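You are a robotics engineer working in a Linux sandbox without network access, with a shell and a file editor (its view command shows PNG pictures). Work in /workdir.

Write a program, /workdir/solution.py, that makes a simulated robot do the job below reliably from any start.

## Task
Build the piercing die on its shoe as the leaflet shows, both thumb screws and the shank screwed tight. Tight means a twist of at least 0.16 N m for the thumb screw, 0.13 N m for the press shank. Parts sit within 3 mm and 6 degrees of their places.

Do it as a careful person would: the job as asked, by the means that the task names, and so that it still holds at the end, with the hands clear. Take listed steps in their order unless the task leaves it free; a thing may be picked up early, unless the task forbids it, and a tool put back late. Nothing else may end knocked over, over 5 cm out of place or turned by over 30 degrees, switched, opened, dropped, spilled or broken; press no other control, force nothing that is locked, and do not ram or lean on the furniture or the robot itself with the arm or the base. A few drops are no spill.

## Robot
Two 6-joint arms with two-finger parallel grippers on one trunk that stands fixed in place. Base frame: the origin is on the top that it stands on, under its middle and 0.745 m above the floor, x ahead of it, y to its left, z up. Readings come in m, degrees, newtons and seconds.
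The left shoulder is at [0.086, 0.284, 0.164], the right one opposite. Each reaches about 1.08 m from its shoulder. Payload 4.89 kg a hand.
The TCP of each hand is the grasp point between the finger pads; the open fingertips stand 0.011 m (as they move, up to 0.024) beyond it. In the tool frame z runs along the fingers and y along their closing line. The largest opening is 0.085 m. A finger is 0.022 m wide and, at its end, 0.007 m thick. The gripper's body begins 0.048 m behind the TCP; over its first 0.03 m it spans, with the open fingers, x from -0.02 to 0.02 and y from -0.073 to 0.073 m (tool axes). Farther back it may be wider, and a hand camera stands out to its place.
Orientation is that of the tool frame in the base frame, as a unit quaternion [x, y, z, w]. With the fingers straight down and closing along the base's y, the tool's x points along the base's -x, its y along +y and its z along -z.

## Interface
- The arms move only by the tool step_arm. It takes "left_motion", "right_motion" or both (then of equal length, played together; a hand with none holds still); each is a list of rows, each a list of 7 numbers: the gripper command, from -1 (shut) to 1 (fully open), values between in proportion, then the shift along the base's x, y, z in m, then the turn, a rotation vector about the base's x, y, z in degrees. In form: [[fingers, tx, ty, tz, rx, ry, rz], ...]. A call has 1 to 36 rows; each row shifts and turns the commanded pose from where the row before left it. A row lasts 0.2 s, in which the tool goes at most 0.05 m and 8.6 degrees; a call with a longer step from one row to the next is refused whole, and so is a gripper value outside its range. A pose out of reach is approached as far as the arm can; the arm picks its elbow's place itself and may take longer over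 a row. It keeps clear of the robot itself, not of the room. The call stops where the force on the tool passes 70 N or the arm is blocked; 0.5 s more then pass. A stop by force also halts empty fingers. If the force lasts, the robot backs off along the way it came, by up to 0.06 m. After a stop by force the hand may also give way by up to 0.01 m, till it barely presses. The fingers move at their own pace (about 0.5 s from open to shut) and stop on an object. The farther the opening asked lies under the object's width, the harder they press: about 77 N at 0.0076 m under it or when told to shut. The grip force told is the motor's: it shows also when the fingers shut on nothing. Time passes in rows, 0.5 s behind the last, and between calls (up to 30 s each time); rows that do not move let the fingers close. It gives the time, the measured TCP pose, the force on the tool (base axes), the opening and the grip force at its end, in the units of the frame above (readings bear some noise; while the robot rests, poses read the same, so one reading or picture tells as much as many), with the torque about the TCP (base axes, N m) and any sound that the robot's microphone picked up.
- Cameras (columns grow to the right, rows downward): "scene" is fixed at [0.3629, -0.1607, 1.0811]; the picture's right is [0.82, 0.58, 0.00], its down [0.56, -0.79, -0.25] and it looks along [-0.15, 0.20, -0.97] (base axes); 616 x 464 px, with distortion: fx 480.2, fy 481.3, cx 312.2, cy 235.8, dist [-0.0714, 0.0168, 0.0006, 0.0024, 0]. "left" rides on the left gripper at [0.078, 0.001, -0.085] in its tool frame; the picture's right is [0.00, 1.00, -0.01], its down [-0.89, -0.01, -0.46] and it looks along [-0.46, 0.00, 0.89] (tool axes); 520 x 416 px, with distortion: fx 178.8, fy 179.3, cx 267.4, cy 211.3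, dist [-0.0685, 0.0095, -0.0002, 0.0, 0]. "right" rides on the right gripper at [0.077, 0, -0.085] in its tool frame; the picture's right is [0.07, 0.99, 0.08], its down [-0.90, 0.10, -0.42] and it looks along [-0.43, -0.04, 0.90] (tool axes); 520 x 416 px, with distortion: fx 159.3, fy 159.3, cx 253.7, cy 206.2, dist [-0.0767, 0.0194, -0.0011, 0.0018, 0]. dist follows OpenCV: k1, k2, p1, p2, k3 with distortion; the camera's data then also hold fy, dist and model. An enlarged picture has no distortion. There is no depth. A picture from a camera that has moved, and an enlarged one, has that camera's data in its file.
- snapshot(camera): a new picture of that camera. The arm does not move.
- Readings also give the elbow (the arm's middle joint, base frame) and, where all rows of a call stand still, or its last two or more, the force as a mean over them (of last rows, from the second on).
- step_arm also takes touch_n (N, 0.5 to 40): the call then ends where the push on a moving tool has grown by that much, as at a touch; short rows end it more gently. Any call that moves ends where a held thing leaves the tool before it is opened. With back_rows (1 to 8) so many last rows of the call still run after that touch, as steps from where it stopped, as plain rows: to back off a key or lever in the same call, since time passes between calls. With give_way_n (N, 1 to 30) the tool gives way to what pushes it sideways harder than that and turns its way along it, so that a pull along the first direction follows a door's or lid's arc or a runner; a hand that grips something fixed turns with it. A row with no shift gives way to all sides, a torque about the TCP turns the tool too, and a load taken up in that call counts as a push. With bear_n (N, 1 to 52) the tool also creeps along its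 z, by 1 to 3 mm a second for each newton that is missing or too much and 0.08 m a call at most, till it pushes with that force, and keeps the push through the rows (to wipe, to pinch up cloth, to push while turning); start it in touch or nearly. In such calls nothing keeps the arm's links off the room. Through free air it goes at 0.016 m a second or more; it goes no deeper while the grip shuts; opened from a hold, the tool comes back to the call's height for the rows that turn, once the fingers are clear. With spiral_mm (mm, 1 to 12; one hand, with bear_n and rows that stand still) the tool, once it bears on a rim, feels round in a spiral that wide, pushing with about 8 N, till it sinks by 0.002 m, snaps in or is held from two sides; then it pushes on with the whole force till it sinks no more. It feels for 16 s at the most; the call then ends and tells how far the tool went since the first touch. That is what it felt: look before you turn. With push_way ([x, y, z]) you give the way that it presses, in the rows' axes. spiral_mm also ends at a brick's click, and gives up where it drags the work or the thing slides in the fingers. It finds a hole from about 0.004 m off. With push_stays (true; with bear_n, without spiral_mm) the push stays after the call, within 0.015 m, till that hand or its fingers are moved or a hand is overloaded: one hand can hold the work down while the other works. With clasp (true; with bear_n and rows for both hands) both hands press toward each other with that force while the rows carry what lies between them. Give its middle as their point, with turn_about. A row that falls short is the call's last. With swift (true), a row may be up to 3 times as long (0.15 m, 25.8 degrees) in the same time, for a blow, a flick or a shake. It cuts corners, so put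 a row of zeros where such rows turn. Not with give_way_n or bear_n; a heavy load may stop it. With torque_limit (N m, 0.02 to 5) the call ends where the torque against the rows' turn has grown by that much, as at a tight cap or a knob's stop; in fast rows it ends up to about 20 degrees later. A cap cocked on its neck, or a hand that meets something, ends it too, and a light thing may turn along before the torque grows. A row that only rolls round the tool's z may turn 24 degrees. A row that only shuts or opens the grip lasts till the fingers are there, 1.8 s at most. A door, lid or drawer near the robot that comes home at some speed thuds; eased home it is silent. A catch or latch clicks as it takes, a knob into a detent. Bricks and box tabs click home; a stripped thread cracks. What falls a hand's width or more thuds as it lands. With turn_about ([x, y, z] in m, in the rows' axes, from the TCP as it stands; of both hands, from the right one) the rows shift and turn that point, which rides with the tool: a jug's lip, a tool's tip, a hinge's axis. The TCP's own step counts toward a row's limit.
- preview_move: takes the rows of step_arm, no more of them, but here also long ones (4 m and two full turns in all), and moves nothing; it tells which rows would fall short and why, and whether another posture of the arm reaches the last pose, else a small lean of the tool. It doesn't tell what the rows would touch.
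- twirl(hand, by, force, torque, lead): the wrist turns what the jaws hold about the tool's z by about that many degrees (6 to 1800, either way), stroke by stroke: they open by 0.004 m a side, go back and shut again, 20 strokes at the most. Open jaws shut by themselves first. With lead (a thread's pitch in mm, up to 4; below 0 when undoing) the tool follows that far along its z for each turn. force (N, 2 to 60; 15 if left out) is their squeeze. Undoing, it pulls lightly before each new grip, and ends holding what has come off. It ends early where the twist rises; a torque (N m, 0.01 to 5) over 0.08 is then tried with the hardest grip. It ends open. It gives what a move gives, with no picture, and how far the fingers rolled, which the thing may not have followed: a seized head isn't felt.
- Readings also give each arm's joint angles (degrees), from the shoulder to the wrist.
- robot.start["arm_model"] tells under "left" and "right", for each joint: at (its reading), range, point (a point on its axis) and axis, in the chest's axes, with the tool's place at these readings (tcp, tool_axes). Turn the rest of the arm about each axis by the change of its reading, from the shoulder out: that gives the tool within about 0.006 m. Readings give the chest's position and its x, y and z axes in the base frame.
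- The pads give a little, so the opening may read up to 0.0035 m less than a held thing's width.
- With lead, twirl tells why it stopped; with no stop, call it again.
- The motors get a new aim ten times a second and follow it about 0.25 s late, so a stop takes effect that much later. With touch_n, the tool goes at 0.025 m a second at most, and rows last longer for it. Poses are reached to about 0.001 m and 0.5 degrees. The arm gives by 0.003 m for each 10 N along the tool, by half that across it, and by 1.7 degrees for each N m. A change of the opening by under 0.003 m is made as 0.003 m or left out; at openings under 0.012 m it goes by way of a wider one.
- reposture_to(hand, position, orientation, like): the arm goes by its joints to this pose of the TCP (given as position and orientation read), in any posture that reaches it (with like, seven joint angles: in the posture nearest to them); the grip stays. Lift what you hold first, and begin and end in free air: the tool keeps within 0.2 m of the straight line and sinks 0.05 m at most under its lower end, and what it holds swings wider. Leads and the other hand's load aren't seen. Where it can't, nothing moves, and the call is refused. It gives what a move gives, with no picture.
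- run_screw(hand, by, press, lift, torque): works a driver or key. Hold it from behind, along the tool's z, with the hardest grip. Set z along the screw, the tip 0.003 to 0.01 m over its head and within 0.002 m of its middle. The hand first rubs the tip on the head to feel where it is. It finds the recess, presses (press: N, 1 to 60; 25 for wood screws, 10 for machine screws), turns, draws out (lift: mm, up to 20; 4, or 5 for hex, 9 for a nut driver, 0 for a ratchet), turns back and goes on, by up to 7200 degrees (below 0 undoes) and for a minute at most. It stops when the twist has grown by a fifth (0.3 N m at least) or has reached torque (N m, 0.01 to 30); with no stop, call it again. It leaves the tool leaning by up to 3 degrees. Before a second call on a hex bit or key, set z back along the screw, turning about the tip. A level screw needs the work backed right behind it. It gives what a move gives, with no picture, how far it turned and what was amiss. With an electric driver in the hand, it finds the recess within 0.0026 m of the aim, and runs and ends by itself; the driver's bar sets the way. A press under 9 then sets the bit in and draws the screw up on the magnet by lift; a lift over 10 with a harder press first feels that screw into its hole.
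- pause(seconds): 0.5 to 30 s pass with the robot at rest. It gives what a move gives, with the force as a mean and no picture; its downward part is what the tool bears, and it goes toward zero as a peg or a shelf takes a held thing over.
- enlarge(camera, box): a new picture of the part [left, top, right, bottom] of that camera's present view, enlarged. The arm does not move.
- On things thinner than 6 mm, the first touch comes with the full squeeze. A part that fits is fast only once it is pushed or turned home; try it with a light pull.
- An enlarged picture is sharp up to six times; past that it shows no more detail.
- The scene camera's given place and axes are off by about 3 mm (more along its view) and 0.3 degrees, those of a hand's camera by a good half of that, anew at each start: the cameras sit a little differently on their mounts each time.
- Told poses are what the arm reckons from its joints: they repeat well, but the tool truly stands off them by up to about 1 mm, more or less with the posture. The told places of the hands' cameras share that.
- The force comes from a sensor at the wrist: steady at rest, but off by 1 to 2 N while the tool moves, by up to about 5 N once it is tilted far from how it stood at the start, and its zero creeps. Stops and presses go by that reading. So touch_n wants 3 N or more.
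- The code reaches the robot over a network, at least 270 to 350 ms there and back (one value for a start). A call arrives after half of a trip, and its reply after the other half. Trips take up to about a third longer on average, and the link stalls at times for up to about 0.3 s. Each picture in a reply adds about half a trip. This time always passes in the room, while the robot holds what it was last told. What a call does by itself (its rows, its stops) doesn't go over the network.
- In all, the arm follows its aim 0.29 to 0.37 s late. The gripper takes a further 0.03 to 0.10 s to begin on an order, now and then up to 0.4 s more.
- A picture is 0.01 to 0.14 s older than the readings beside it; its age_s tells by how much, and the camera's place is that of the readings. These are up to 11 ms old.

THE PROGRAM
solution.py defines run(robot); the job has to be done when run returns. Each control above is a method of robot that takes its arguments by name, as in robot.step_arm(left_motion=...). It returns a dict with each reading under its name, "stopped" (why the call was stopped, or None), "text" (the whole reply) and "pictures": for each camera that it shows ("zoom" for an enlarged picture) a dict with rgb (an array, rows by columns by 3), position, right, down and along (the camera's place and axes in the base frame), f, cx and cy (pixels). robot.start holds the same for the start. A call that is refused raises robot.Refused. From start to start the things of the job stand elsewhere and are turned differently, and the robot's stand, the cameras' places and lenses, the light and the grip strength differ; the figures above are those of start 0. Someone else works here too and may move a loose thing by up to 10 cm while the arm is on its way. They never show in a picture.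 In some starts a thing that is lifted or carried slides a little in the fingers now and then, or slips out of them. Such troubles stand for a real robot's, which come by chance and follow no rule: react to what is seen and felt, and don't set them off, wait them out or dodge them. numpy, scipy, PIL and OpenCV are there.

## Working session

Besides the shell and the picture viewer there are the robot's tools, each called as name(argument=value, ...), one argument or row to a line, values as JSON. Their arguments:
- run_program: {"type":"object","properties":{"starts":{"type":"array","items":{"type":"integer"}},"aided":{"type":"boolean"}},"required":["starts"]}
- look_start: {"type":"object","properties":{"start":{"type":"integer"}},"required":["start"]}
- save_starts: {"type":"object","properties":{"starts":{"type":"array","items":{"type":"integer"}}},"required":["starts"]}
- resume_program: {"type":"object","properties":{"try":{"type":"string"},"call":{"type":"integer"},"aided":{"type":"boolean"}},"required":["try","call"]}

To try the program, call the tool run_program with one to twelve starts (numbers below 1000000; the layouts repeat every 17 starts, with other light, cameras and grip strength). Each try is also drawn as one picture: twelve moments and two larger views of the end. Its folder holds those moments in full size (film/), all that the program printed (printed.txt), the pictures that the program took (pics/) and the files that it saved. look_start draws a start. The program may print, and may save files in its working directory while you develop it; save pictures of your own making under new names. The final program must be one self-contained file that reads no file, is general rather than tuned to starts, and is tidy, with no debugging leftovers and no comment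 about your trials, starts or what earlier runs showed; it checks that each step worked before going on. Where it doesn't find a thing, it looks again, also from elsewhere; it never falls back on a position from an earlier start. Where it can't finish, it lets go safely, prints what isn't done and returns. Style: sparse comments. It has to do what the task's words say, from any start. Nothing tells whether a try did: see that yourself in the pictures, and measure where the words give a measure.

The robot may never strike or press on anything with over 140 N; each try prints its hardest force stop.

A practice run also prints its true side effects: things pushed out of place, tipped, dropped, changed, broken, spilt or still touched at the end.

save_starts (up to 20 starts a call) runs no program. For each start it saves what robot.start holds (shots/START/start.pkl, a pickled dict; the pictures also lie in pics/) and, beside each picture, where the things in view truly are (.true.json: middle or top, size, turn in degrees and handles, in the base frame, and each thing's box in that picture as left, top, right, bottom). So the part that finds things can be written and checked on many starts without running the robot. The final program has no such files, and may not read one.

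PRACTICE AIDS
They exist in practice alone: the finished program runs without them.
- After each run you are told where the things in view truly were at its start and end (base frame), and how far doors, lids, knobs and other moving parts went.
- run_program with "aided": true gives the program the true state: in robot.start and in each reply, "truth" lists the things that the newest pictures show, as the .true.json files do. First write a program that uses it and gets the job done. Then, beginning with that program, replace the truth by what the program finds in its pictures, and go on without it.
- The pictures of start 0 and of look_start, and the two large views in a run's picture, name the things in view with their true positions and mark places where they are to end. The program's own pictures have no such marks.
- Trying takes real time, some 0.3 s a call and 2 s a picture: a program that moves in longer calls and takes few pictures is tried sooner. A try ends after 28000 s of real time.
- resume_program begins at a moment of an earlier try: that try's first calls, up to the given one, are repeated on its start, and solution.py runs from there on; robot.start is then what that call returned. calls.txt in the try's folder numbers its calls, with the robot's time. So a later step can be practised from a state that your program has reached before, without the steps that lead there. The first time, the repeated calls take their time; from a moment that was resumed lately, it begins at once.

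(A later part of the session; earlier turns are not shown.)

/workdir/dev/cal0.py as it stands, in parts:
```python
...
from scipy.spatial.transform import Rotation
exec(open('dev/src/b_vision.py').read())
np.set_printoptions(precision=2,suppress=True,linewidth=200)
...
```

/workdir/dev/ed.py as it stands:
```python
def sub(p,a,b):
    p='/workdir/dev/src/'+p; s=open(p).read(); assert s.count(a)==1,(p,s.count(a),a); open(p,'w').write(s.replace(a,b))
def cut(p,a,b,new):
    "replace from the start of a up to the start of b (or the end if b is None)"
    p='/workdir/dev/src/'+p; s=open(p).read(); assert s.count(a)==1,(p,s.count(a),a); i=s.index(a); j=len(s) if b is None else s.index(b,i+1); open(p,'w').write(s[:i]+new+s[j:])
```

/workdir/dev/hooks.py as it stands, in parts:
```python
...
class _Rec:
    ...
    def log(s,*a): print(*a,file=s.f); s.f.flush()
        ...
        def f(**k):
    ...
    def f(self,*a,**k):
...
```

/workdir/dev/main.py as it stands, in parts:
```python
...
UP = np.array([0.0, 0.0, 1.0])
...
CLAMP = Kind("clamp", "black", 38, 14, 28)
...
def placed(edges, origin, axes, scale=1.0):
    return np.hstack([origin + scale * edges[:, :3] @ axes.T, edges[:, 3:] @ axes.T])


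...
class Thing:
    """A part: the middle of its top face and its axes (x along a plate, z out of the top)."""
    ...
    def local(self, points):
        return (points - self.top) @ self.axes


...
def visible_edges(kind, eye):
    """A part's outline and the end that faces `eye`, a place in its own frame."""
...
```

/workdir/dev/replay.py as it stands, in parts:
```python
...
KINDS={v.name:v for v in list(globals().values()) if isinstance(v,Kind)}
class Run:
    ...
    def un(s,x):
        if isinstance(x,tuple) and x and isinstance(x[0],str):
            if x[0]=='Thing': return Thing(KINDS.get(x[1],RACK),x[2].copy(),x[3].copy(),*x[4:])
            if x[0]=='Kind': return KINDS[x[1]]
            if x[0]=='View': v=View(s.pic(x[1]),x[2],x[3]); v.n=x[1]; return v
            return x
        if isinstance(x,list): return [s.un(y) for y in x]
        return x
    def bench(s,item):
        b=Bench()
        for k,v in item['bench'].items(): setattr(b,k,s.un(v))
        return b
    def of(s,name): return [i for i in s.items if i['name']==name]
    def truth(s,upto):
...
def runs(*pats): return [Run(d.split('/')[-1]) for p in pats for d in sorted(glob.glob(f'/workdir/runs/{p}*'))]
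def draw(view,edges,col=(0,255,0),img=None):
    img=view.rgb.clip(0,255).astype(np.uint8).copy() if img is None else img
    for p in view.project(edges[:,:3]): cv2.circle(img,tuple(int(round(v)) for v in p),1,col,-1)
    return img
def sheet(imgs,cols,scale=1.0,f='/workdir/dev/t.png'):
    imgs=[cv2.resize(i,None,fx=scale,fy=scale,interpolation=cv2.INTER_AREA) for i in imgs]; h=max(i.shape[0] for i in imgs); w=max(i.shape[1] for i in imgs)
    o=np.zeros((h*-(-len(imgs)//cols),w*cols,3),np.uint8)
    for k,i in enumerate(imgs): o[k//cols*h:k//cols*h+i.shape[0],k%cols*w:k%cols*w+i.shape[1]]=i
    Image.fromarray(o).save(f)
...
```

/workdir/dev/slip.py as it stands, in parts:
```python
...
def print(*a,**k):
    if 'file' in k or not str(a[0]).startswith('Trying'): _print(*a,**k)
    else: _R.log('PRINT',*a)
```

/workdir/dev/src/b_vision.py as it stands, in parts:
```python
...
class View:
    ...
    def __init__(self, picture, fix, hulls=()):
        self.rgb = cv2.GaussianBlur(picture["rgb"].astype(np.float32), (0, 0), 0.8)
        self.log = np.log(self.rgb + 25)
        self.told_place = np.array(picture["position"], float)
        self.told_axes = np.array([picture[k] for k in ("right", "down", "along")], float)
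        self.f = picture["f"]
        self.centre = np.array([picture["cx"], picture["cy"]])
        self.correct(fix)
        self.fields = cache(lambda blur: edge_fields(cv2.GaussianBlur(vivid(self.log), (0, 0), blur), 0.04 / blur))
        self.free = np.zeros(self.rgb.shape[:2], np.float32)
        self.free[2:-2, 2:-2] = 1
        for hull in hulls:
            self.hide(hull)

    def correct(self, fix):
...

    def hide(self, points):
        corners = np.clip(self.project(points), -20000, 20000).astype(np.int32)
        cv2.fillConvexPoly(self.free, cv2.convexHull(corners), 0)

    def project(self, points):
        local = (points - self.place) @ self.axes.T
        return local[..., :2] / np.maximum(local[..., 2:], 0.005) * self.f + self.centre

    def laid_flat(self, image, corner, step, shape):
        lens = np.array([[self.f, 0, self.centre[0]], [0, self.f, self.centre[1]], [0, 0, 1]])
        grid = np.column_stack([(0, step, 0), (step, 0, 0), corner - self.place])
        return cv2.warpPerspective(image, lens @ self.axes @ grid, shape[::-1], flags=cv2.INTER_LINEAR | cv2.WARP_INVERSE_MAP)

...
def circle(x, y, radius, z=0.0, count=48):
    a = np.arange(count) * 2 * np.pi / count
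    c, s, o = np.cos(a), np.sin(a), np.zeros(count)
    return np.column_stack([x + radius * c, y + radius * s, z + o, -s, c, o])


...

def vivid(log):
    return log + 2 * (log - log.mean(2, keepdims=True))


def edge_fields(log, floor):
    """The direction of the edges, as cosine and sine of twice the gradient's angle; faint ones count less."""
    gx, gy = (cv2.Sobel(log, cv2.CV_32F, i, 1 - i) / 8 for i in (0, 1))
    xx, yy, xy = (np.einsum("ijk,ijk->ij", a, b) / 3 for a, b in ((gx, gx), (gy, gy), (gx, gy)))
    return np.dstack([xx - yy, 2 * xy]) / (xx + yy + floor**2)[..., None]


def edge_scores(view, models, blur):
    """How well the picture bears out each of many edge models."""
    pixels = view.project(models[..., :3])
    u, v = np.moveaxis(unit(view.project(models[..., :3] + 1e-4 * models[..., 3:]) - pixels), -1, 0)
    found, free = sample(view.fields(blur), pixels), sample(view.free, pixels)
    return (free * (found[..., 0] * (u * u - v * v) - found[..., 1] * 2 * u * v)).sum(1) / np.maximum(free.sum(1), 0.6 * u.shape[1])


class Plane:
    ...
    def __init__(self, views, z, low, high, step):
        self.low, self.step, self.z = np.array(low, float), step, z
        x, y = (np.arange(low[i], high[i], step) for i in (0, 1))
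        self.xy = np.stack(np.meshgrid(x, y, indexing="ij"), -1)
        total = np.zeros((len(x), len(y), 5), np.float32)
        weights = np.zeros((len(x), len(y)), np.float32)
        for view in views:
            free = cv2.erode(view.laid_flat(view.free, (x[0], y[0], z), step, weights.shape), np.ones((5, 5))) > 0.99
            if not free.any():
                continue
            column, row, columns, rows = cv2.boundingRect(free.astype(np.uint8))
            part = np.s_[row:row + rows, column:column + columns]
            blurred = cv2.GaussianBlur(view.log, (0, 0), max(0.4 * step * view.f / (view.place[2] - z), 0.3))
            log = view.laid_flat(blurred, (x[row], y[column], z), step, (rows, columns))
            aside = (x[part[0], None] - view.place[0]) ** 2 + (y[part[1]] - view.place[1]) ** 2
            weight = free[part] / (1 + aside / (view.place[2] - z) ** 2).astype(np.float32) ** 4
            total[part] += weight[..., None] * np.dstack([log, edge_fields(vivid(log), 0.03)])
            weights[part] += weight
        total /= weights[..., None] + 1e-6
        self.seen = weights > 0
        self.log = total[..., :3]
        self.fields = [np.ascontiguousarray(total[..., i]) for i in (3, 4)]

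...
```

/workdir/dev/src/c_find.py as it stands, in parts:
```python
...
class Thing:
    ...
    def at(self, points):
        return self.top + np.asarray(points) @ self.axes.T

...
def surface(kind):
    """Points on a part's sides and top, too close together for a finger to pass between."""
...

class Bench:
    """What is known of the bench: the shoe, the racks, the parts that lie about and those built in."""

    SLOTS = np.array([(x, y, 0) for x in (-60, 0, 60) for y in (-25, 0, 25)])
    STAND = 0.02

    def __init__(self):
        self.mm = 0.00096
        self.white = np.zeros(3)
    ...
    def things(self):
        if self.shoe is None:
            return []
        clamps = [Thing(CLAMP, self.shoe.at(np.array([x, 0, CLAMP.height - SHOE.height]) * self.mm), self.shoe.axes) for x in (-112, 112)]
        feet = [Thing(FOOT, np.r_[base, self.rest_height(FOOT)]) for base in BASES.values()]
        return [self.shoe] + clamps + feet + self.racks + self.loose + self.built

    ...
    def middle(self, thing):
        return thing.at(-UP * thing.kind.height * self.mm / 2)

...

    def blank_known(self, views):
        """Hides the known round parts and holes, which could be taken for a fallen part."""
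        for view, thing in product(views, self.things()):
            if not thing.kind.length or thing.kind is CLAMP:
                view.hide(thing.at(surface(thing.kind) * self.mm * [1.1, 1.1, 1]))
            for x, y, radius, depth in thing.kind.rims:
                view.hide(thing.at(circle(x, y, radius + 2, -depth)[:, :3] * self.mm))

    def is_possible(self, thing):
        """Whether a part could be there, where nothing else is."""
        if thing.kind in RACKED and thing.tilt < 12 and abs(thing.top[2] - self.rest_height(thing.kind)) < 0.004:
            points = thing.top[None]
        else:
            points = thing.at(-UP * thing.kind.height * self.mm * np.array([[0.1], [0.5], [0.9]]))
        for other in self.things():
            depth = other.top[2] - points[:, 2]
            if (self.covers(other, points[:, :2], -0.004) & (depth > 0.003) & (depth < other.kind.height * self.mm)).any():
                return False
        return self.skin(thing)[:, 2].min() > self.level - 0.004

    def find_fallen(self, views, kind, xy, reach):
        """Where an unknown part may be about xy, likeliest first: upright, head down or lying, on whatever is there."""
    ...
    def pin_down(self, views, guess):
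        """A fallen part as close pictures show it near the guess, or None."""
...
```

```bash
cd /workdir && ls dev runs | head -150 | tr '\n' ' '; echo; cat dev/replay.py; cat dev/build.py; cat dev/slip.py; cat dev/ed.py; cat dev/hook_job.txt dev/hook_keep.txt
```

```text
dev: build.py cal0.py det0.py det1.py dims.py drop.py ed.py hook_job.txt hook_keep.txt hooks.py lg.py lib0.py m0.png m1.png m2.png main.py montage.py o2.py ortho.py pd.py pl.py reachmap.py rec.py replay.py shots.py side.py slides.py slip.py src src_v020 survey_collect.py t.png t2.png tile.py truth.py x1.py x2.py x3.py x4.py x5.py x6.py x7.py y1.py y2.py y3.py y3.sh y4.py y5.py y6.py y7.py  runs: 002_start1 003_start11 004_start11 005_start11 006_start0 006_start1 006_start2 006_start3 006_start4 006_start5 006_start6 006_start7 006_start8 007_start11 007_start6 008_start4 009_start0 009_start11 009_start2 010_start0 010_start11 010_start2 011_start2 012_start18 012_start20 012_start21 012_start22 012_start23 012_start24 012_start25 012_start26 013_start2 014_start22 014_start27 014_start28 014_start29 015_start22 015_start27 015_start29 015_start30 015_start31 015_start32 015_start33 015_start34 015_start35 015_start36 020_start122 020_start123 020_start125 020_start126 020_start127 020_start128 020_start129 020_start130 020_start132 020_start134 021_start140 021_start141 021_start142 021_start143 021_start144 021_start145 022_start151 022_start152 022_start153 022_start154 022_start155 022_start156 
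import pickle,glob,json,re,time,sys
from PIL import Image
exec(''.join(open(f).read() for f in sorted(glob.glob('/workdir/dev/src/*.py'))))
np.set_printoptions(precision=2,suppress=True,linewidth=200)
KINDS={v.name:v for v in list(globals().values()) if isinstance(v,Kind)}
class Run:
    def __init__(s,name):
        s.name=name; s.d=f'/workdir/runs/{name}'; s.items=pickle.load(open(s.d+'/items.pkl','rb')); s.P=sorted(glob.glob(s.d+'/pics/*zoom.png'),key=lambda f:int(f.split('/')[-1].split('_')[0]))
    def pic(s,n):
        f=s.P[n-1]; j=json.load(open(f[:-3]+'json')); j=dict(j.get('camera',j) if isinstance(j.get('camera'),dict) else j); j['rgb']=np.array(Image.open(f).convert('RGB')); return j
    def un(s,x):
        if isinstance(x,tuple) and x and isinstance(x[0],str):
            if x[0]=='Thing': return Thing(KINDS.get(x[1],RACK),x[2].copy(),x[3].copy(),*x[4:])
            if x[0]=='Kind': return KINDS[x[1]]
            if x[0]=='View': v=View(s.pic(x[1]),x[2],x[3]); v.n=x[1]; return v
            return x
        if isinstance(x,list): return [s.un(y) for y in x]
        return x
    def bench(s,item):
        b=Bench()
        for k,v in item['bench'].items(): setattr(b,k,s.un(v))
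        return b
    def of(s,name): return [i for i in s.items if i['name']==name]
    def truth(s,upto):
        T=[];n=0
        for l in open(s.d+'/log.txt'):
            m=re.match(r'  #(\d+) ',l)
            if m: n=int(m[1])
            if n>upto: break
            m=re.match(r' +TRUTH (.*?) (\[.*?\]) yaw (\S+) tilt (\S+) (\[.*\])',l)
            if m: T.append(dict(name=m[1],c=np.array(eval(m[2])),yaw=float(m[3]),tilt=float(m[4]),z=eval(m[5]),n=n))
        return T
def runs(*pats): return [Run(d.split('/')[-1]) for p in pats for d in sorted(glob.glob(f'/workdir/runs/{p}*'))]
def draw(view,edges,col=(0,255,0),img=None):
    img=view.rgb.clip(0,255).astype(np.uint8).copy() if img is None else img
    for p in view.project(edges[:,:3]): cv2.circle(img,tuple(int(round(v)) for v in p),1,col,-1)
    return img
def sheet(imgs,cols,scale=1.0,f='/workdir/dev/t.png'):
    imgs=[cv2.resize(i,None,fx=scale,fy=scale,interpolation=cv2.INTER_AREA) for i in imgs]; h=max(i.shape[0] for i in imgs); w=max(i.shape[1] for i in imgs)
    o=np.zeros((h*-(-len(imgs)//cols),w*cols,3),np.uint8)
    for k,i in enumerate(imgs): o[k//cols*h:k//cols*h+i.shape[0],k%cols*w:k%cols*w+i.shape[1]]=i
    Image.fromarray(o).save(f)
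class FakeRobot:
    start=pickle.load(open('/workdir/shots/40/start.pkl','rb'))
def job_for(b):
    J=Job(FakeRobot()); J.bench=J.mover.bench=b; J.mover.folded={J.mover.arms[0]:20}; J.shoe_for={a:b.shoe for a in J.mover.arms}; return J
import sys, glob
s=''.join(open(f).read() for f in sorted(glob.glob('/workdir/dev/src/*.py')))
open('/workdir/dev/main.py','w').write(s)
if 'final' not in sys.argv:
    h=open('/workdir/dev/hooks.py').read()
    h=h.replace('HOOK_JOB',repr(open('/workdir/dev/hook_job.txt').read().split())).replace('HOOK_KEEP',repr(open('/workdir/dev/hook_keep.txt').read().split()))
    s+=h
    for extra in sys.argv[1:]: s+='\n'+open(extra).read()
open('/workdir/solution.py','w').write(s)
compile(s,'solution.py','exec')
_ins=Job.insert; _done=set(); _rng=[]
def _insert(self,arm,seat,target):
    if not _rng: _rng.append(np.random.default_rng(int(self.bench.mm*1e9)))
    rng=_rng[0]; follow=Arm.follow
    def dropping(arm,poses):
        rows=arm.rows(poses); k=int(len(rows)*rng.uniform(0.25,1)); arm.held=None; arm.asked=arm.opening+0.012
        arm.play(rows[:k]+[[arm.row()[0]]+r[1:] for r in rows[k:k+2]]+[arm.row()]*3); _R.log('DROP',seat.kind.name); raise Slipped(seat.kind.name.split()[-1])
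    if seat.top and seat not in _done and rng.random()<{RING:.3,SCREW:.5,SHANK:.7}.get(seat.kind,0.35): Arm.follow=dropping
    _done.add(seat)
    try: return _ins(self,arm,seat,target)
    finally: Arm.follow=follow
Job.insert=_insert
Job.turn_in=lambda s,seat,d: None
Job.tighten=lambda s,seat: s.tight.add(seat)
Job.centre_deck=lambda s: None
_print=print
def print(*a,**k):
    if 'file' in k or not str(a[0]).startswith('Trying'): _print(*a,**k)
    else: _R.log('PRINT',*a)
def sub(p,a,b):
    p='/workdir/dev/src/'+p; s=open(p).read(); assert s.count(a)==1,(p,s.count(a),a); open(p,'w').write(s.replace(a,b))
def cut(p,a,b,new):
    "replace from the start of a up to the start of b (or the end if b is None)"
    p='/workdir/dev/src/'+p; s=open(p).read(); assert s.count(a)==1,(p,s.count(a),a); i=s.index(a); j=len(s) if b is None else s.index(b,i+1); open(p,'w').write(s[:i]+new+s[j:])
find_shoe feel_shoe calibrate survey look_over hover_over pick close_on insert touch_top view_deck turn_in tighten fit_part centre_deck clear_up take_stock look_for look_in_seat search_again set_down
update find_near find_held notice find_built pin_down find_fallen find_again
```

```bash
cd /workdir && cat dev/hooks.py 2>/dev/null; cat dev/y3.sh dev/y3.py dev/y5.py dev/pd.py dev/lg.py
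```

```text
# ======================= DEV HOOKS =======================
import time as _time, pickle as _pickle, traceback as _tb, functools as _ft
np.set_printoptions(precision=4, suppress=True, linewidth=250)
class _Rec:
    def __init__(s, robot):
        s.r=robot; s.start=robot.start; s.Refused=robot.Refused; s.n=0; s.f=open('log.txt','w'); s.truth={}; s.t0=_time.time(); s.npic=0; s.items=[]; s.sim=0
        s.see(robot.start)
    def log(s,*a): print(*a,file=s.f); s.f.flush()
    def see(s,r):
        for t in r.get('truth') or []:
            k=(t['name'],*t['centre'],t['tilt'])
            if k not in s.truth:
                s.truth[k]=1; s.log('      TRUTH',t['name'],t['centre'],'yaw',t['yaw'],'tilt',t['tilt'],t['foot_top_z'])
    def __getattr__(s,name):
        def f(**k):
            s.n+=1
            try: r=getattr(s.r,name)(**k)
            except s.Refused as e:
                s.log('  #%d'%s.n,name,'REFUSED',e); raise
            h=k.get('hand') or ('left' if 'left_motion' in k else 'right' if 'right_motion' in k else s.__dict__.get('h','right')); s.h=h
            a={q:v for q,v in k.items() if not q.endswith('_motion')}; m=''
            if h+'_motion' in k:
                M=np.array(k[h+'_motion']); m='%s n%d g%.1f d%s w%s'%(h[0],len(M),(M[-1,0]+1)*42.5,np.round(M[:,1:4].sum(0)*1e3,1).tolist(),np.round(M[:,4:].sum(0),1).tolist())
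            o=''
            if h+'_position' in r:
                s.sim=r['time_s']; R=Rotation.from_quat(r[h+'_orientation']).as_matrix()
                o='t%.0f p%s y%.0f lean%s F%s T%s o%.1f/%.0f'%(r['time_s'],np.round(np.array(r[h+'_position'])*1e3,1).tolist(),np.degrees(np.arctan2(-R[0,1],R[1,1])),np.round(np.degrees(R[:2,2]),1).tolist(),r[h+'_force'],r[h+'_ft_torque'],r[h+'_opening']*1e3,r[h+'_finger_force'])
            extra=[l for l in r['text'].split('\n') if not l.startswith(('time_s','left_','right_','chest','left joints','right joints')) and 'times; it has' not in l]
            if 'zoom' in (r.get('pictures') or {}): s.npic+=1; o+=' PIC%d'%s.npic
            s.log('  #%d'%s.n,name,m,a or '','->',o,' | '.join(extra)); s.see(r); s.last=r
            return r
        return f
def _fmt(x):
    if isinstance(x,Thing) and x.kind is None: return 'tool'
    if isinstance(x,Thing): return '<%s %s yaw%.1f up%s%s>'%(x.kind.name,np.round(x.top*1e3,1).tolist(),x.yaw,np.round(x.axes[:,2],2).tolist(),' F%.2f'%x.trust*x.fallen)
    if isinstance(x,Kind): return x.name
    if isinstance(x,Arm): return x.name
    if isinstance(x,View): return 'PIC%d'%x.n
    if isinstance(x,Seat): return 'seat(%s %g %g)'%(x.kind.name,x.x,x.y)
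    if isinstance(x,(list,tuple)): return '['+', '.join(_fmt(y) for y in x[:4])+']'
    if isinstance(x,np.ndarray): return str(x) if x.size<8 else 'array'
    if isinstance(x,float): return '%.4g'%x
    return str(x)
def _plain(x):
    if isinstance(x,Thing): return ('Thing',x.kind and x.kind.name,x.top.copy(),x.axes.copy(),x.trust,x.fallen)
    if isinstance(x,Kind): return ('Kind',x.name)
    if isinstance(x,View): return ('View',x.n,x.fix0,x.hulls0)
    if isinstance(x,Arm): return ('Arm',x.name,x.position,x.axes,x.opening)
    if isinstance(x,(list,tuple)): return [_plain(y) for y in x]
    if isinstance(x,dict): return {k:_plain(v) for k,v in x.items() if isinstance(k,str)}
    if isinstance(x,Seat): return _fmt(x)
    return None if callable(x) else x
def _wrap(cls,name,keep=False):
    if not hasattr(cls,name): return
    g=getattr(cls,name)
    def f(self,*a,**k):
        _R.log('>',name,*[_fmt(x) for x in a],'[real %.0f]'%(_time.time()-_R.t0))
        if keep: item=dict(name=name,call=_R.n,args=_plain(a),kw=_plain(k),bench=_plain(vars(_J.bench)),truth=_R.last.get('truth')); _R.items.append(item)
        try: r=g(self,*a,**k)
        except Trouble as e:
            _R.log('!',name,'TROUBLE',e); raise
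        if keep: item['result']=_plain(r)
        if r is not None or keep: _R.log('<',name,_fmt(r))
        if name=='calibrate': _R.log('< shoe',_fmt(self.bench.shoe),'mm',self.bench.mm,'fix',a[0].fix)
        if name=='update': _R.log('< loose',len(self.racks),len(self.loose),' '.join('%s(%d,%d:%d)'%(t.kind.name.split()[-1],*(t.top[:2]*1e3),t.trust*100) for t in self.loose))
        if name=='view_deck': _R.log('< deck',_fmt(self.deck))
        if name=='find_held' and r is not a[2]: _R.log('SLID',_fmt(a[2]),'->',_fmt(r))
        return r
    setattr(cls,name,f)
_vi=View.__init__
def _vinit(self,picture,fix,hulls=()):
    _vi(self,picture,fix,hulls); self.n=_R.npic; self.fix0=np.array(fix); self.hulls0=np.array(hulls)
View.__init__=_vinit
_ji=Job.__init__
def _jinit(self,robot):
    global _J
    _J=self; _ji(self,robot)
Job.__init__=_jinit
for _n in HOOK_JOB: _wrap(Job,_n)
for _n in HOOK_KEEP: _wrap(Job,_n,True); _wrap(Bench,_n,True)
_run=run
def run(robot):
    global _R
    _R=_Rec(robot)
    try: _run(_R)
    except Exception: _R.log(_tb.format_exc()); print(_tb.format_exc().strip().split('\n')[-1][-150:])
    finally:
        _pickle.dump(_R.items,open('items.pkl','wb')); _R.log('END real %.0f sim %.0f'%(_time.time()-_R.t0,_R.sim))
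export OMP_NUM_THREADS=1 OPENBLAS_NUM_THREADS=1; (timeout 550 python3 /workdir/dev/$1 140 141 142 > /tmp/a.txt 2>&1 & timeout 550 python3 /workdir/dev/$1 143 144 145 > /tmp/b.txt 2>&1; wait); cat /tmp/a.txt /tmp/b.txt
exec(open('/workdir/dev/replay.py').read())
sel=sys.argv[1:]; good=[]
EXTRA={'140:7':(277,178,38,0),'140:8':(232,56,19,180),'141:0':(130,207,24,180),'141:3':(272,324,26,73),'142:2':(270,248,24,0),'142:11':(319,244,24,0),'143:1':(242,327,38,0),'144:5':(186,124,12,90),'145:7':(338,392,12,90)}
def truth_of(r,i,it,b):
    if it['truth']: return it['truth'][0]
    e=EXTRA.get('%s:%d'%(r,i)); return e and dict(centre=np.array(e[:3])/1e3+[0,0,b.level],tilt=e[3])
if __name__=='__main__':
  for R in runs('021'):
    r=R.name[-3:]; olds=[]
    for i,it in enumerate(R.of('drop')):
        b=R.bench(it); t=truth_of(r,i,it,b); kind=KINDS[it['kind']]
        if t: olds.append(np.array(t['centre']))
        if sel and r not in sel and '%s:%d'%(r,i) not in sel: continue
        V=R.un(it['wide']); t0=time.time(); b.blank_known(V); F=b.find_fallen(V,kind,it['at'][:2],0.19)
        o=[]
        for f in F:
            m=b.middle(f); tag=''
            if t and np.linalg.norm(m-t['centre'])<0.012: tag='*e%.1f '%(np.linalg.norm(m-t['centre'])*1e3)
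            elif any(np.linalg.norm((m-c)[:2])<0.015 for c in olds): continue
            else: tag='(%d,%d,%d)'%tuple((m-[0,0,b.level])*1e3)
            o.append('%st%.0f %.2f'%(tag,f.tilt,f.trust))
        nm=kind.name.split()[-1 if not kind.length else 0]
        if o and o[0][0]=='*' and abs(wrap(float(o[0].split()[1][1:])-t['tilt'],360 if kind.stem else 180))<15: good.append('%s%d:%s/%s'%(nm[:3],t['tilt'],o[0][-2:],o[1][-2:] if o[1:] else '')); continue
        print(r,i,nm,'t%s d%d'%(t['tilt'],np.linalg.norm(np.array(t['centre'][:2])-it['at'][:2])*1e3) if t else '-','%.0fs'%(time.time()-t0),' | '.join(o[:3]),flush=True)
  print('good',len(good),*good)
exec(open('/workdir/dev/replay.py').read())
sel=sys.argv[1:]; good=[]; rng=np.random.default_rng(0)
for R in runs('021'):
    r=R.name[-3:]; out={}
    for i,it in enumerate(R.of('drop')):
        if not it['close'] or (sel and r not in sel and '%s:%d'%(r,i) not in sel): continue
        b=R.bench(it); t=it['truth'][0]; kind=KINDS[it['kind']]
        V=R.un(it['close']); t0=time.time(); b.blank_known(V); f=b.pin_down(V,Thing(kind,t['centre']+UP*kind.height*b.mm/2+rng.normal(size=3)*.003))
        nm=kind.name.split()[-1 if not kind.length else 0]
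        if f is None: print(r,i,nm,t['tilt'],None); continue
        out[i]=(f.top,f.axes)
        e=(b.middle(f)-t['centre'])*1e3; dt=f.tilt-t['tilt'] if kind.stem else min(abs(f.tilt-t['tilt']),abs(180-f.tilt-t['tilt']))
        if np.linalg.norm(e)<2.5 and abs(dt)<5: good.append('%s%d:%.0f/%.1f/%.0f'%(nm[:3],t['tilt'],f.trust*100,np.linalg.norm(e),dt))
        else: print(r,i,nm,t['tilt'],e,'%.0f %.2f %.0fs'%(f.tilt,f.trust,time.time()-t0))
    if r in sel: pickle.dump(out,open('/tmp/poses%s.pkl'%r,'wb'))
print('good',len(good),*good)
exec(open('/workdir/dev/replay.py').read())
# pd.py run:call ...  shows the last pin_down before that call
imgs=[]
for a in sys.argv[1:]:
    r,c=a.split(':'); R=Run(r.replace('_','_start')); it=[i for i in R.of('pin_down') if i['call']<=int(c)][-1]; b=R.bench(it); C,g=R.un(it['args']); f=R.un(it['result']) or g
    b.blank_known(C)
    for v in (C*3)[:3]:
        im=(v.rgb*1.3*(0.6+0.4*v.free[...,None])).clip(0,255).astype(np.uint8)
        draw(v,placed(visible_edges(f.kind,f.local(v.place)/b.mm),f.top,f.axes,b.mm),img=im)
        cv2.putText(im,'%s %d'%(r,it['call']),(5,30),0,1,(255,255,0),2); imgs.append(im)
sheet(imgs,3,0.62)
import sys,re
# usage: lg.py run from to  (call numbers) ; compact view
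f=open(f'/workdir/runs/{sys.argv[1]}/log.txt'); a,b=int(sys.argv[2]),int(sys.argv[3]); n=0
for l in f:
    m=re.match(r'  #(\d+) ',l)
    if m: n=int(m.group(1))
    if a<=n<=b and 'preview_move' not in l or (a<=n<=b and 'short' in l):
        l=l.strip().replace(', ',',').replace('step_arm ','').replace("the force on the tool changed by as much as was asked","TOUCH").replace("'",'')
        l=re.sub(r' w\[-?0\.\d,-?0\.\d,-?0\.\d\]','',l); l=re.sub(r'; the command.*','',l); l=re.sub(r' \[real \d+\]','',l)
        if 'T' not in sys.argv[4:]: l=re.sub(r' T\[.*?\]','',l)
        l=l.replace(' up[0.0,0.0,1.0]','')
        if l.startswith(('> look','< look','> find_near')): continue
        print(l[:330])
```

```bash
cd /workdir && python3 dev/rec.py 022 2>&1 | cut -c1-200 | head -120
```

```text
== 022_start151
#96 die button: look_for PIN(39,-143,25 z0.09 F0.54) #139 grip(p0.) #150 left 0.00981
 #157 !no hand can get at the die #159 !no hand can get at the die #160 !no hand can get at the die #161 !no hand can get at the die END real 293 sim 343
== 022_start152
#174 gauge pin: look_for PIN(202,-103,23 z0.01 F0.69) #197 grip(p40.) #214 left 0.007582
#258 guide pillar: look_for PIN(168,-68,41 z0.17 F0.72) #280 grip(p45.) set_down PIN(319,-209,5 z0.0 F0.64) #302 grip(p45.) #320 left -0.0004549
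#330 spacer ring: look_for notseen #350 grip(p0.) #362 left 0.004987
#438 die spring: look_for #451 grip(p0.) #467 left -0.000106
#476 punch plate: look_for notseen look_for PIN(197,-160,24 z1.0 F0.91) #521 grip(p0.) #538 left 0.002737
#611 top plate: look_for #628 grip(p0.) #675 !the top plate does not go #685 left 0.001474
 #743 !the top plate does not go #751 left 0.001352
 #807 !the top plate does not go #814 left 0.001586
END real 3782 sim 1916
== 022_start153
#121 die button: look_for PIN(106,106,16 z0.55 F0.76) #143 grip(p45.) set_down PIN(314,-130,5 z0.01 F0.93) #175 grip(p45.) #188 left 0.01052
#336 k  the stripper plate slipped : look_for #350 grip(p0.)#358 stripper plate: look_for PIN(111,-28,34 z0.96 F0.82) #378 !no hand can get at the str #380 !no hand can get at the str END real 668 sim
== 022_start154
#115 die button: look_for PIN(49,213,4 z0.02 F0.90) #137 grip(p45.) #156 left 0.006681
 #168 !the die button does not si notseen look_for PIN(158,17,46 z1.0 F0.85) #197 grip(p0.) look_for PIN(147,18,28 z-0.42 F0.45) PIN(129,-142,19 z0.04 F0.45) #238 !no hand can get at the die END real 
== 022_start155
#86 < find_again None
#98 die button: look_for PIN(166,1,48 z1.0 F0.86) #120 grip(p0.) #136 left 0.00961
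#199 gauge pin: look_for PIN(246,-44,1 z-0.04 F0.54) #222 grip(p0.) set_down PIN(316,-62,1 z-0.04 F0.62) #246 grip(p45.) #254 !the left arm did not arriv set_down PIN(317,-81,1 z-0.06 F0.66) #274 grip
#311 gauge pin: look_for PIN(223,-99,1 z0.01 F0.55) #334 grip(p0.) set_down PIN(295,-82,1 z-0.01 F0.63) #356 grip(p45.) #369 left 0.005366
#436 spacer ring: look_for PIN(243,-203,6 z-0.01 F0.61) PIN(89,-104,23 z-0.08 F0.73) #465 !no hand can get at the spa #467 !no hand can get at the spa #468 !no hand can get at the spa END real 846 sim
== 022_start156
#123 die button: look_for #136 grip(p0.) #152 left 0.008386
#203 gauge pin: look_for PIN(286,-199,42 z1.0 F0.74) #226 grip(p0.) #243 left -1.841e-05
#411 piercing punch: look_for PINNone PINNone PIN(161,30,94 z0.03 F0.40) #454 grip(p0.) #470 left 0.003915
 #478 !no hand can get at the pie #482 !no hand can get at the pie #486 !no hand can get at the pie #490 !no hand can get at the pie END real 907 sim 1001
```

```bash
cd /workdir && python3 dev/pd.py 022_151:135 022_155:465 022_156:450 022_154:238 && echo ok
```

```text
Traceback (most recent call last):
  File "/workdir/dev/pd.py", line 5, in <module>
    r,c=a.split(':'); R=Run(r.replace('_','_start')); it=[i for i in R.of('pin_down') if i['call']<=int(c)][-1]; b=R.bench(it); C,g=R.un(it['args']); f=R.un(it['result']) or g
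                                                         ~~~~~~~~~~~~~~~~~~~~~~~~~~~~~~~~~~~~~~~~~~~~~~~~~~^^^^
IndexError: list index out of range
```

View /workdir/dev/t.png

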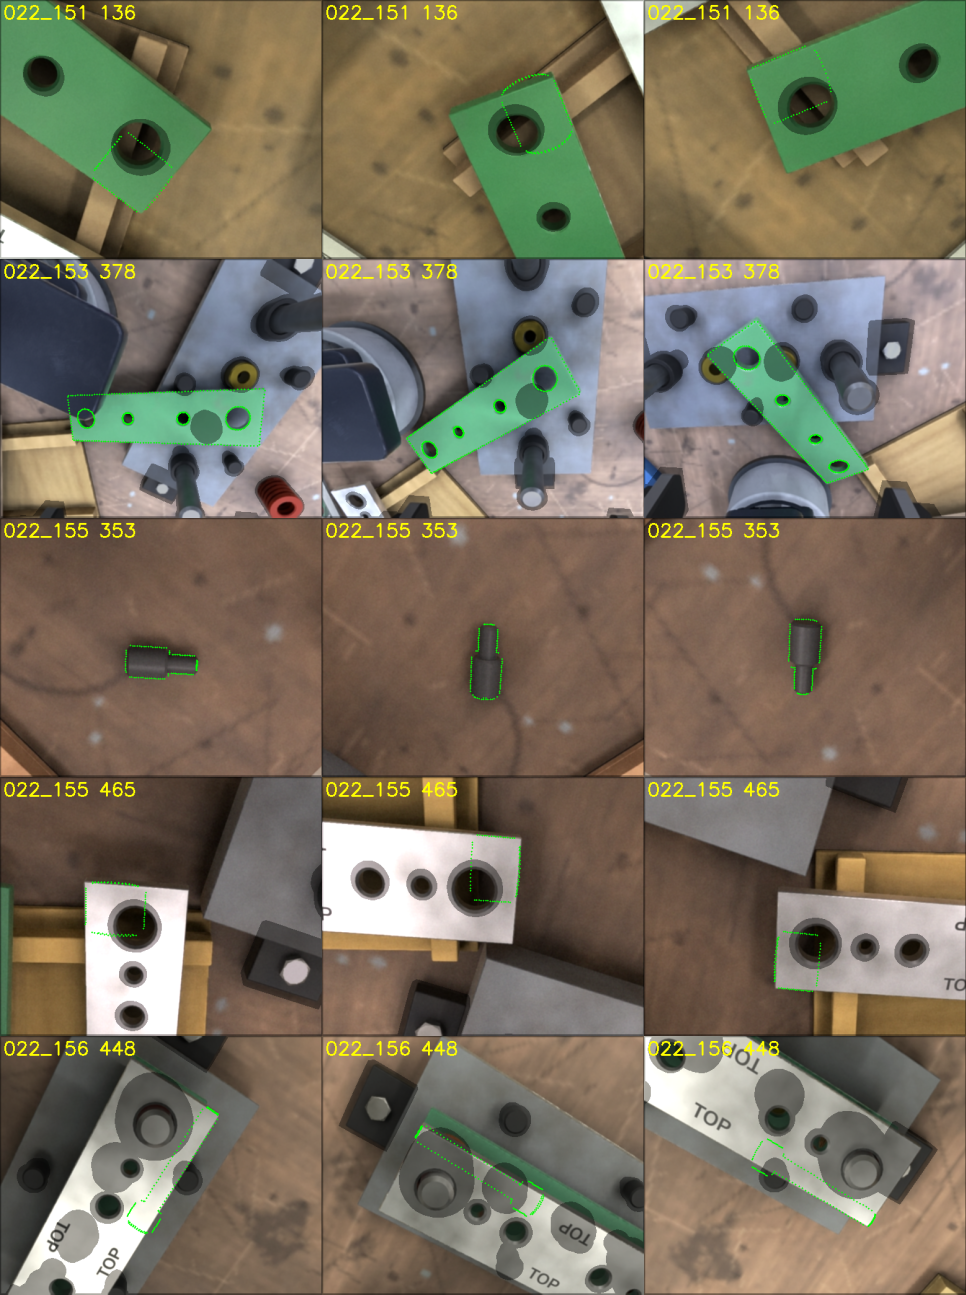

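```bash
cd /workdir && cp -r dev/src dev/src_v022 && cat > /tmp/e.py <<'EOF'
exec(open('/workdir/dev/ed.py').read())
sub('b_vision.py','''        self.fields = cache(lambda blur: edge_fields(cv2.GaussianBlur(vivid(self.log), (0, 0), blur), 0.04 / blur))
        self.free = np.zeros(self.rgb.shape[:2], np.float32)
        self.free[2:-2, 2:-2] = 1
        for hull in hulls:
            self.hide(hull)
''','''        self.free = np.zeros(self.rgb.shape[:2], np.float32)  # where the hand is not in the way
        self.free[2:-2, 2:-2] = 1
        for hull in hulls:
            self.paint(self.free, hull, 0)
        self.worth = np.ones_like(self.free)  # how much the edges count
        self.fields = cache(lambda blur: edge_fields(cv2.GaussianBlur(self.log, (0, 0), blur), 0.04 / blur, self.worth))
''')
sub('b_vision.py','''    def hide(self, points):
        corners = np.clip(self.project(points), -20000, 20000).astype(np.int32)
        cv2.fillConvexPoly(self.free, cv2.convexHull(corners), 0)
''','''    def paint(self, image, points, value):
        corners = np.clip(self.project(points), -20000, 20000).round().astype(np.int32)
        cv2.fillConvexPoly(image, cv2.convexHull(corners), value)
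''')
cut('b_vision.py','def vivid(log):','def edge_scores(','''def edge_fields(log, floor, worth):
    """The direction of the edges, as cosine and sine of twice the gradient's angle; faint ones count less."""
    vivid = log + 2 * (log - log.mean(2, keepdims=True))
    gx, gy = (cv2.Sobel(vivid, cv2.CV_32F, i, 1 - i) / 8 for i in (0, 1))
    xx, yy, xy = (np.einsum("ijk,ijk->ij", a, b) / 3 for a, b in ((gx, gx), (gy, gy), (gx, gy)))
    return np.dstack([xx - yy, 2 * xy]) * (worth / (xx + yy + floor**2))[..., None]


''')
sub('b_vision.py','''            log = view.laid_flat(blurred, (x[row], y[column], z), step, (rows, columns))
''','''            log, worth = (view.laid_flat(image, (x[row], y[column], z), step, (rows, columns)) for image in (blurred, view.worth))
''')
sub('b_vision.py','edge_fields(vivid(log), 0.03)','edge_fields(log, 0.03, worth)')
cut('c_find.py','    def blank_known(self, views):','    def is_possible(','''    def blank_known(self, views):
        """Fades the edges of known things, which could be taken for those of a fallen part."""
        for view, thing in product(views, sorted(self.things(), key=lambda t: t.top[2])):
            kind, face = thing.kind, corners(thing.kind)
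            if kind.length and kind is not CLAMP:
                areas = [(face + KW * np.sign(face), KV), (face - KW * np.sign(face), 1)]
            else:
                areas = [(surface(kind) * [1.1, 1.1, 1], KR)]
            for points, worth in areas + [(circle(x, y, radius + 2, -depth)[:, :3], KR) for x, y, radius, depth in kind.rims]:
                view.paint(view.worth, thing.at(points * self.mm), worth)

''')
sub('c_find.py','class Bench:','import os\nKW,KV,KR=eval(os.environ.get("KK","2,0.35,0"))\nclass Bench:')
EOF
python3 /tmp/e.py; grep -n "hide(\|vivid" dev/src/*.py
cat > dev/z1.py <<'EOF'
exec(open('/workdir/dev/replay.py').read())
# re-run the logged pin_down (p) / find_fallen (w) calls
mode=sys.argv[1]
def show(b,f): return 'None' if f is None else '(%d,%d,%d)t%d:%.2f'%(*((b.middle(f)-[0,0,b.level])*1e3),f.tilt,f.trust)
for R in runs(*sys.argv[2:]):
    pins={i['call'] for i in R.of('pin_down')}
    for it in R.of('pin_down' if mode=='p' else 'find_fallen'):
        if mode=='w' and it['args'][3]<0.18: continue
        b=R.bench(it); a=R.un(it['args']); b.blank_known(a[0]); old=R.un(it['result'])
        if mode=='p': print(R.name[-3:],it['call'],a[1].kind.name.split()[-1],show(b,old),'->',show(b,b.pin_down(*a)),flush=True)
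        else: print(R.name[-3:],it['call'],a[1].name.split()[-1],*[show(b,f) for f in old[:2]],'->',*[show(b,f) for f in b.find_fallen(*a)[:3]],flush=True)
EOF
export OMP_NUM_THREADS=1 OPENBLAS_NUM_THREADS=1; (python3 dev/z1.py p 022 > /tmp/a.txt 2>&1 & python3 dev/z1.py w 022 > /tmp/b.txt 2>&1; wait); cat /tmp/a.txt; echo; cat /tmp/b.txt
```

```text
dev/src/b_vision.py:86:    vivid = log + 2 * (log - log.mean(2, keepdims=True))
dev/src/b_vision.py:87:    gx, gy = (cv2.Sobel(vivid, cv2.CV_32F, i, 1 - i) / 8 for i in (0, 1))
151 136 button (33,-153,25)t84:0.54 -> None
152 194 pin (208,-116,26)t89:0.69 -> (208,-116,26)t92:0.66
152 277 pillar (177,-120,34)t80:0.72 -> (177,-121,33)t79:0.65
152 299 pillar (289,-164,7)t89:0.64 -> (289,-164,7)t89:0.64
152 518 plate (197,-159,22)t0:0.91 -> (197,-159,21)t0:0.85
153 140 button (107,115,14)t56:0.76 -> (107,115,14)t56:0.76
153 172 button (303,-135,10)t89:0.93 -> (303,-135,10)t89:0.93
153 378 plate (111,-27,36)t16:0.82 -> (111,-27,35)t14:0.73
154 134 button (57,206,10)t88:0.90 -> (57,206,10)t88:0.90
154 194 button (158,16,41)t0:0.85 -> (158,16,41)t0:0.72
154 223 button (136,16,39)t114:0.45 -> None
154 238 button (134,-132,25)t87:0.45 -> None
155 117 button (166,0,41)t0:0.86 -> (166,0,41)t0:0.71
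155 219 pin (253,-56,6)t92:0.54 -> (253,-56,6)t92:0.54
155 243 pin (306,-72,6)t92:0.62 -> (306,-72,6)t92:0.62
155 269 pin (307,-70,6)t93:0.66 -> (307,-70,6)t93:0.66
155 331 pin (236,-96,6)t89:0.55 -> (236,-96,6)t89:0.55
155 353 pin (305,-72,6)t90:0.63 -> (305,-72,6)t90:0.63
155 456 ring (237,-196,11)t90:0.61 -> (237,-196,11)t89:0.61
155 465 ring (92,-112,28)t94:0.73 -> None
156 223 pin (286,-199,32)t0:0.74 -> (286,-199,32)t0:0.74
156 430 punch None -> None
156 439 punch None -> None
156 448 punch (160,58,97)t88:0.40 -> None

151 106 button (15,-144,27)t92:0.37 (32,-157,28)t92:0.33 -> (21,-147,29)t91:0.31
152 185 pin (208,-116,24)t90:0.66 (208,-116,26)t85:0.66 -> (208,-116,24)t90:0.63 (208,-116,26)t85:0.63 (208,-115,33)t87:0.51
152 268 pillar (176,-116,37)t89:0.58 (168,-119,38)t89:0.43 -> (176,-116,37)t89:0.55 (169,-119,35)t88:0.37 (184,-117,34)t87:0.35
152 506 plate (196,-159,21)t1:0.89 (199,-158,31)t1:0.57 -> (196,-159,22)t0:0.85 (199,-159,30)t0:0.59
153 131 button (107,117,12)t94:0.73 (108,114,23)t95:0.66 -> (107,117,12)t94:0.71 (108,114,23)t95:0.62 (108,120,10)t6:0.51
153 369 plate (111,-27,34)t1:0.55 -> (111,-27,33)t2:0.51
154 125 button (57,206,10)t90:0.92 (60,203,21)t91:0.73 -> (57,206,10)t90:0.92 (60,203,21)t91:0.73 (55,206,11)t87:0.53
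154 185 button (158,16,40)t0:0.93 (155,16,42)t91:0.67 -> (158,16,39)t2:0.82 (156,16,39)t89:0.50 (159,16,40)t89:0.46
154 213 button (130,15,39)t1:0.60 (108,-137,27)t91:0.27 -> (130,15,39)t1:0.36 (132,16,37)t89:0.33 (134,17,40)t93:0.32
155 108 button (166,0,40)t1:0.94 (166,3,42)t87:0.64 -> (166,0,40)t1:0.75 (67,-143,9)t90:0.46 (166,1,39)t90:0.46
155 210 pin (252,-56,5)t87:0.54 (128,-86,24)t90:0.42 -> (252,-56,5)t87:0.54 (247,-58,6)t91:0.35 (124,-97,24)t91:0.28
155 322 pin (236,-96,5)t90:0.55 (105,-103,33)t89:0.42 -> (236,-96,5)t90:0.55 (231,-97,13)t177:0.25
155 447 ring (237,-197,10)t88:0.78 (110,-107,30)t91:0.67 -> (237,-197,10)t88:0.78 (237,-197,9)t4:0.57 (235,-190,25)t90:0.47
156 214 pin (286,-198,31)t0:0.85 (286,-199,36)t179:0.67 -> (286,-198,31)t0:0.85 (286,-199,36)t179:0.67 (155,-337,4)t87:0.42
156 421 punch (188,68,32)t86:0.32 (133,-45,56)t83:0.30 ->
```

```bash
cd /workdir && cat > /tmp/v.py <<'EOF'
exec(open('/workdir/dev/replay.py').read())
R=Run('022_start156'); it=[i for i in R.of('find_fallen') if i['call']==421][0]; b=R.bench(it); a=R.un(it['args']); b.blank_known(a[0]); print(a[2], b.level)
print([t for t in R.truth(430) if 'punch' in t['name']][-2:])
imgs=[]
for v in a[0]:
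    im=(v.rgb*1.3*(0.6+0.4*v.worth[...,None])).clip(0,255).astype(np.uint8); draw(v,circle(0.278,0.17,0.04,0),img=im); imgs.append(im)
sheet(imgs,3,1)
EOF
python3 /tmp/v.py
```

```text
[ 0.15 -0.02] -0.004505012777175035
[{'name': 'piercing punch', 'c': array([0.28, 0.12, 0.  ]), 'yaw': -98.0, 'tilt': 87.0, 'z': [-0.009, 0.01], 'n': 411}, {'name': 'piercing punch', 'c': array([0.28, 0.17, 0.  ]), 'yaw': 109.0, 'tilt': 87.0, 'z': [-0.009, 0.01], 'n': 412}]
```

View /workdir/dev/t.png

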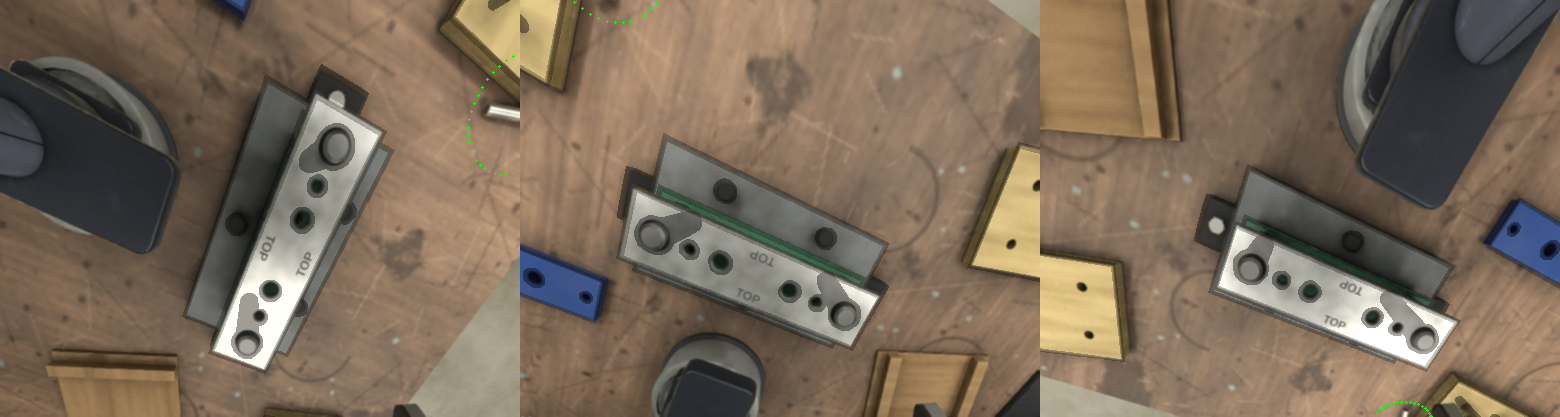

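```bash
cd /workdir && sh dev/y3.sh y5.py 2>&1 | cut -c1-900
```

```text
141 7 pin 90 None
141 11 ring 0 None
142 5 pin 90 None
good 32 pin90:52/0.8/-1 spr0:85/1.0/0 pun87:62/1.1/1 top180:90/0.8/1 rin0:63/0.9/0 str5:76/1.9/0 pin0:64/0.5/0 but0:87/0.5/0 pil90:67/0.7/0 but0:87/0.9/0 rin90:66/0.2/0 pil0:59/1.0/0 spr0:86/1.5/0 pin27:51/0.6/2 spr0:84/1.8/0 pun87:55/0.7/3 pil90:68/0.6/0 but180:87/0.8/0 rin90:69/1.4/1 str0:74/1.1/0 pun87:68/1.0/1 pun0:63/1.5/0 but90:77/0.9/0 pin90:69/1.4/2 str0:70/1.4/1 pil90:50/0.6/0 pin90:63/1.2/1 but0:76/0.8/0 rin0:67/0.9/0 pun13:70/1.5/1 spr0:79/1.0/0 spr0:80/1.1/0
145 4 ring 92 None
145 8 punch 76 None
145 10 pin 90 [ 22.43 -31.76   0.26] 86 0.57 3s
good 26 pin0:64/0.9/0 pil90:46/0.8/0 pin0:60/0.8/0 but0:90/1.8/0 spr0:83/1.9/0 but0:65/0.4/0 pin0:77/1.2/0 pun87:67/1.6/-0 spr90:78/1.5/1 pil90:61/0.9/0 pil0:61/0.6/0 pin90:79/1.1/1 rin180:70/1.1/0 pun0:59/1.8/0 spr0:77/2.5/0 str0:80/2.2/1 but0:90/0.5/0 pun0:69/1.3/1 pun0:61/1.5/0 top0:88/0.9/0 pin90:56/0.6/-2 str172:84/0.8/0 rin0:58/1.3/0 scr72:52/1.5/-1 pin90:45/0.8/-1 spr0:82/1.5/0
```

```bash
cd /workdir && sh dev/y3.sh y3.py 2>&1 | cut -c1-600
```

```text
140 8 screw t180 d77 5s (211,78,17)t180 0.56 | (41,32,22)t4 0.26 | (210,73,48)t178 0.25
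141 2 pin t27 d33 7s *e3.7 t5 0.41 | *e5.3 t2 0.34 | *e7.6 t178 0.32
141 6 pillar t90 d292 7s (1,-40,42)t90 0.26 | (-25,-44,6)t89 0.25
141 10 screw - 6s (226,292,27)t72 0.62 | (229,279,21)t1 0.53 | (230,279,39)t174 0.51
142 5 pin t90 d34 6s (162,-6,44)t174 0.46 | (162,-7,41)t3 0.46 | (314,61,14)t7 0.34
good 37 pin90:47/28 spr0:93/56 pun87:56/48 top180:92/ rin0:71/49 str5:72/72 pin0:79/64 sha0:74/73 but0:92/56 pil90:75/74 but0:91/64 rin90:70/43 pil0:64/47 sha180:72/33 spr0:91/41 scr73:65/45 spr0:93/55 pun87:61/ pin90:47/30 but180:90/64 rin90:72/58 rin0:32/ str0:75/ pun87:78/38 pun0:72/64 but90:78/ scr0:90/29 pin90:65/65 str0:75/66 pil90:55/55 pin90:66/46 but0:88/60 rin0:80/57 pun13:68/ scr0:90/49 spr0:91/44 spr0:91/44
143 4 screw - 5s (247,141,6)t72 0.60 | (237,146,18)t179 0.39
144 0 button t0 d37 3s (306,-87,10)t1 0.76 | *e0.8 t1 0.69 | (307,-87,8)t93 0.54
144 8 screw - 5s (67,118,5)t75 0.49 | (226,133,14)t4 0.43 | (60,124,20)t174 0.35
145 8 punch t76 d10 9s (176,-20,54)t2 0.40 | *e9.6 t85 0.40 | (163,-29,36)t85 0.38
145 10 pin t90 d43 6s (188,-101,38)t179 0.54 | (192,-144,18)t2 0.49 | (163,-15,36)t91 0.44
good 29 pin0:80/64 sha0:66/63 pil90:48/48 pin0:80/59 but0:93/62 spr0:90/55 pin0:87/73 pun87:73/27 spr90:88/44 pil90:69/34 sha90:59/31 pil0:65/54 pin90:82/47 rin180:83/34 pun0:64/60 spr0:90/54 str0:81/ but0:93/66 pun0:74/ pun0:75/64 top0:92/ rin92:48/45 pin90:69/51 str172:86/ sha90:53/30 rin0:77/61 scr72:51/30 pin90:49/45 spr0:93/46
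```

```bash
cd /workdir && cat > /tmp/v.py <<'EOF'
exec(open('/workdir/dev/replay.py').read().replace("exec(''.join(open(f).read() for","exec(''.join(open(f).read().replace('t.trust > 0.4 and','t.trust > 0.1 and') for"))
rng=np.random.default_rng(0); imgs=[]
for s in sys.argv[1:]:
    r,i=s.split(':'); R=Run('021_start'+r); it=R.of('drop')[int(i)]
    b=R.bench(it); t=it['truth'][0]; kind=KINDS[it['kind']]
    V=R.un(it['close']); b.blank_known(V); f=b.pin_down(V,Thing(kind,t['centre']+UP*kind.height*b.mm/2+rng.normal(size=3)*.003))
    print(s,kind.name,f and ((b.middle(f)-t['centre'])*1e3,round(f.tilt),t['tilt'],round(f.trust,2)))
    for v in (V*3)[:3]:
        im=(v.rgb*1.5*(0.6+0.4*v.worth[...,None])).clip(0,255).astype(np.uint8)
        if f: draw(v,placed(visible_edges(f.kind,f.local(v.place)/b.mm),f.top,f.axes,b.mm)[::2],img=im)
        imgs.append(im)
sheet(imgs,3,0.6)
EOF
python3 /tmp/v.py 141:7 141:11 142:5 145:4 145:8
```

```text
141:7 gauge pin (array([-0.13,  0.32,  1.  ]), 94, 90, np.float64(0.36))
141:11 spacer ring (array([-0.01,  0.36,  0.96]), 0, 0, np.float64(0.3))
142:5 gauge pin None
145:4 spacer ring (array([-0.13, -0.18,  1.13]), 90, 92, np.float64(0.66))
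145:8 piercing punch (array([-17.39, -31.31,  12.4 ]), 3, 76, np.float64(0.3))
```

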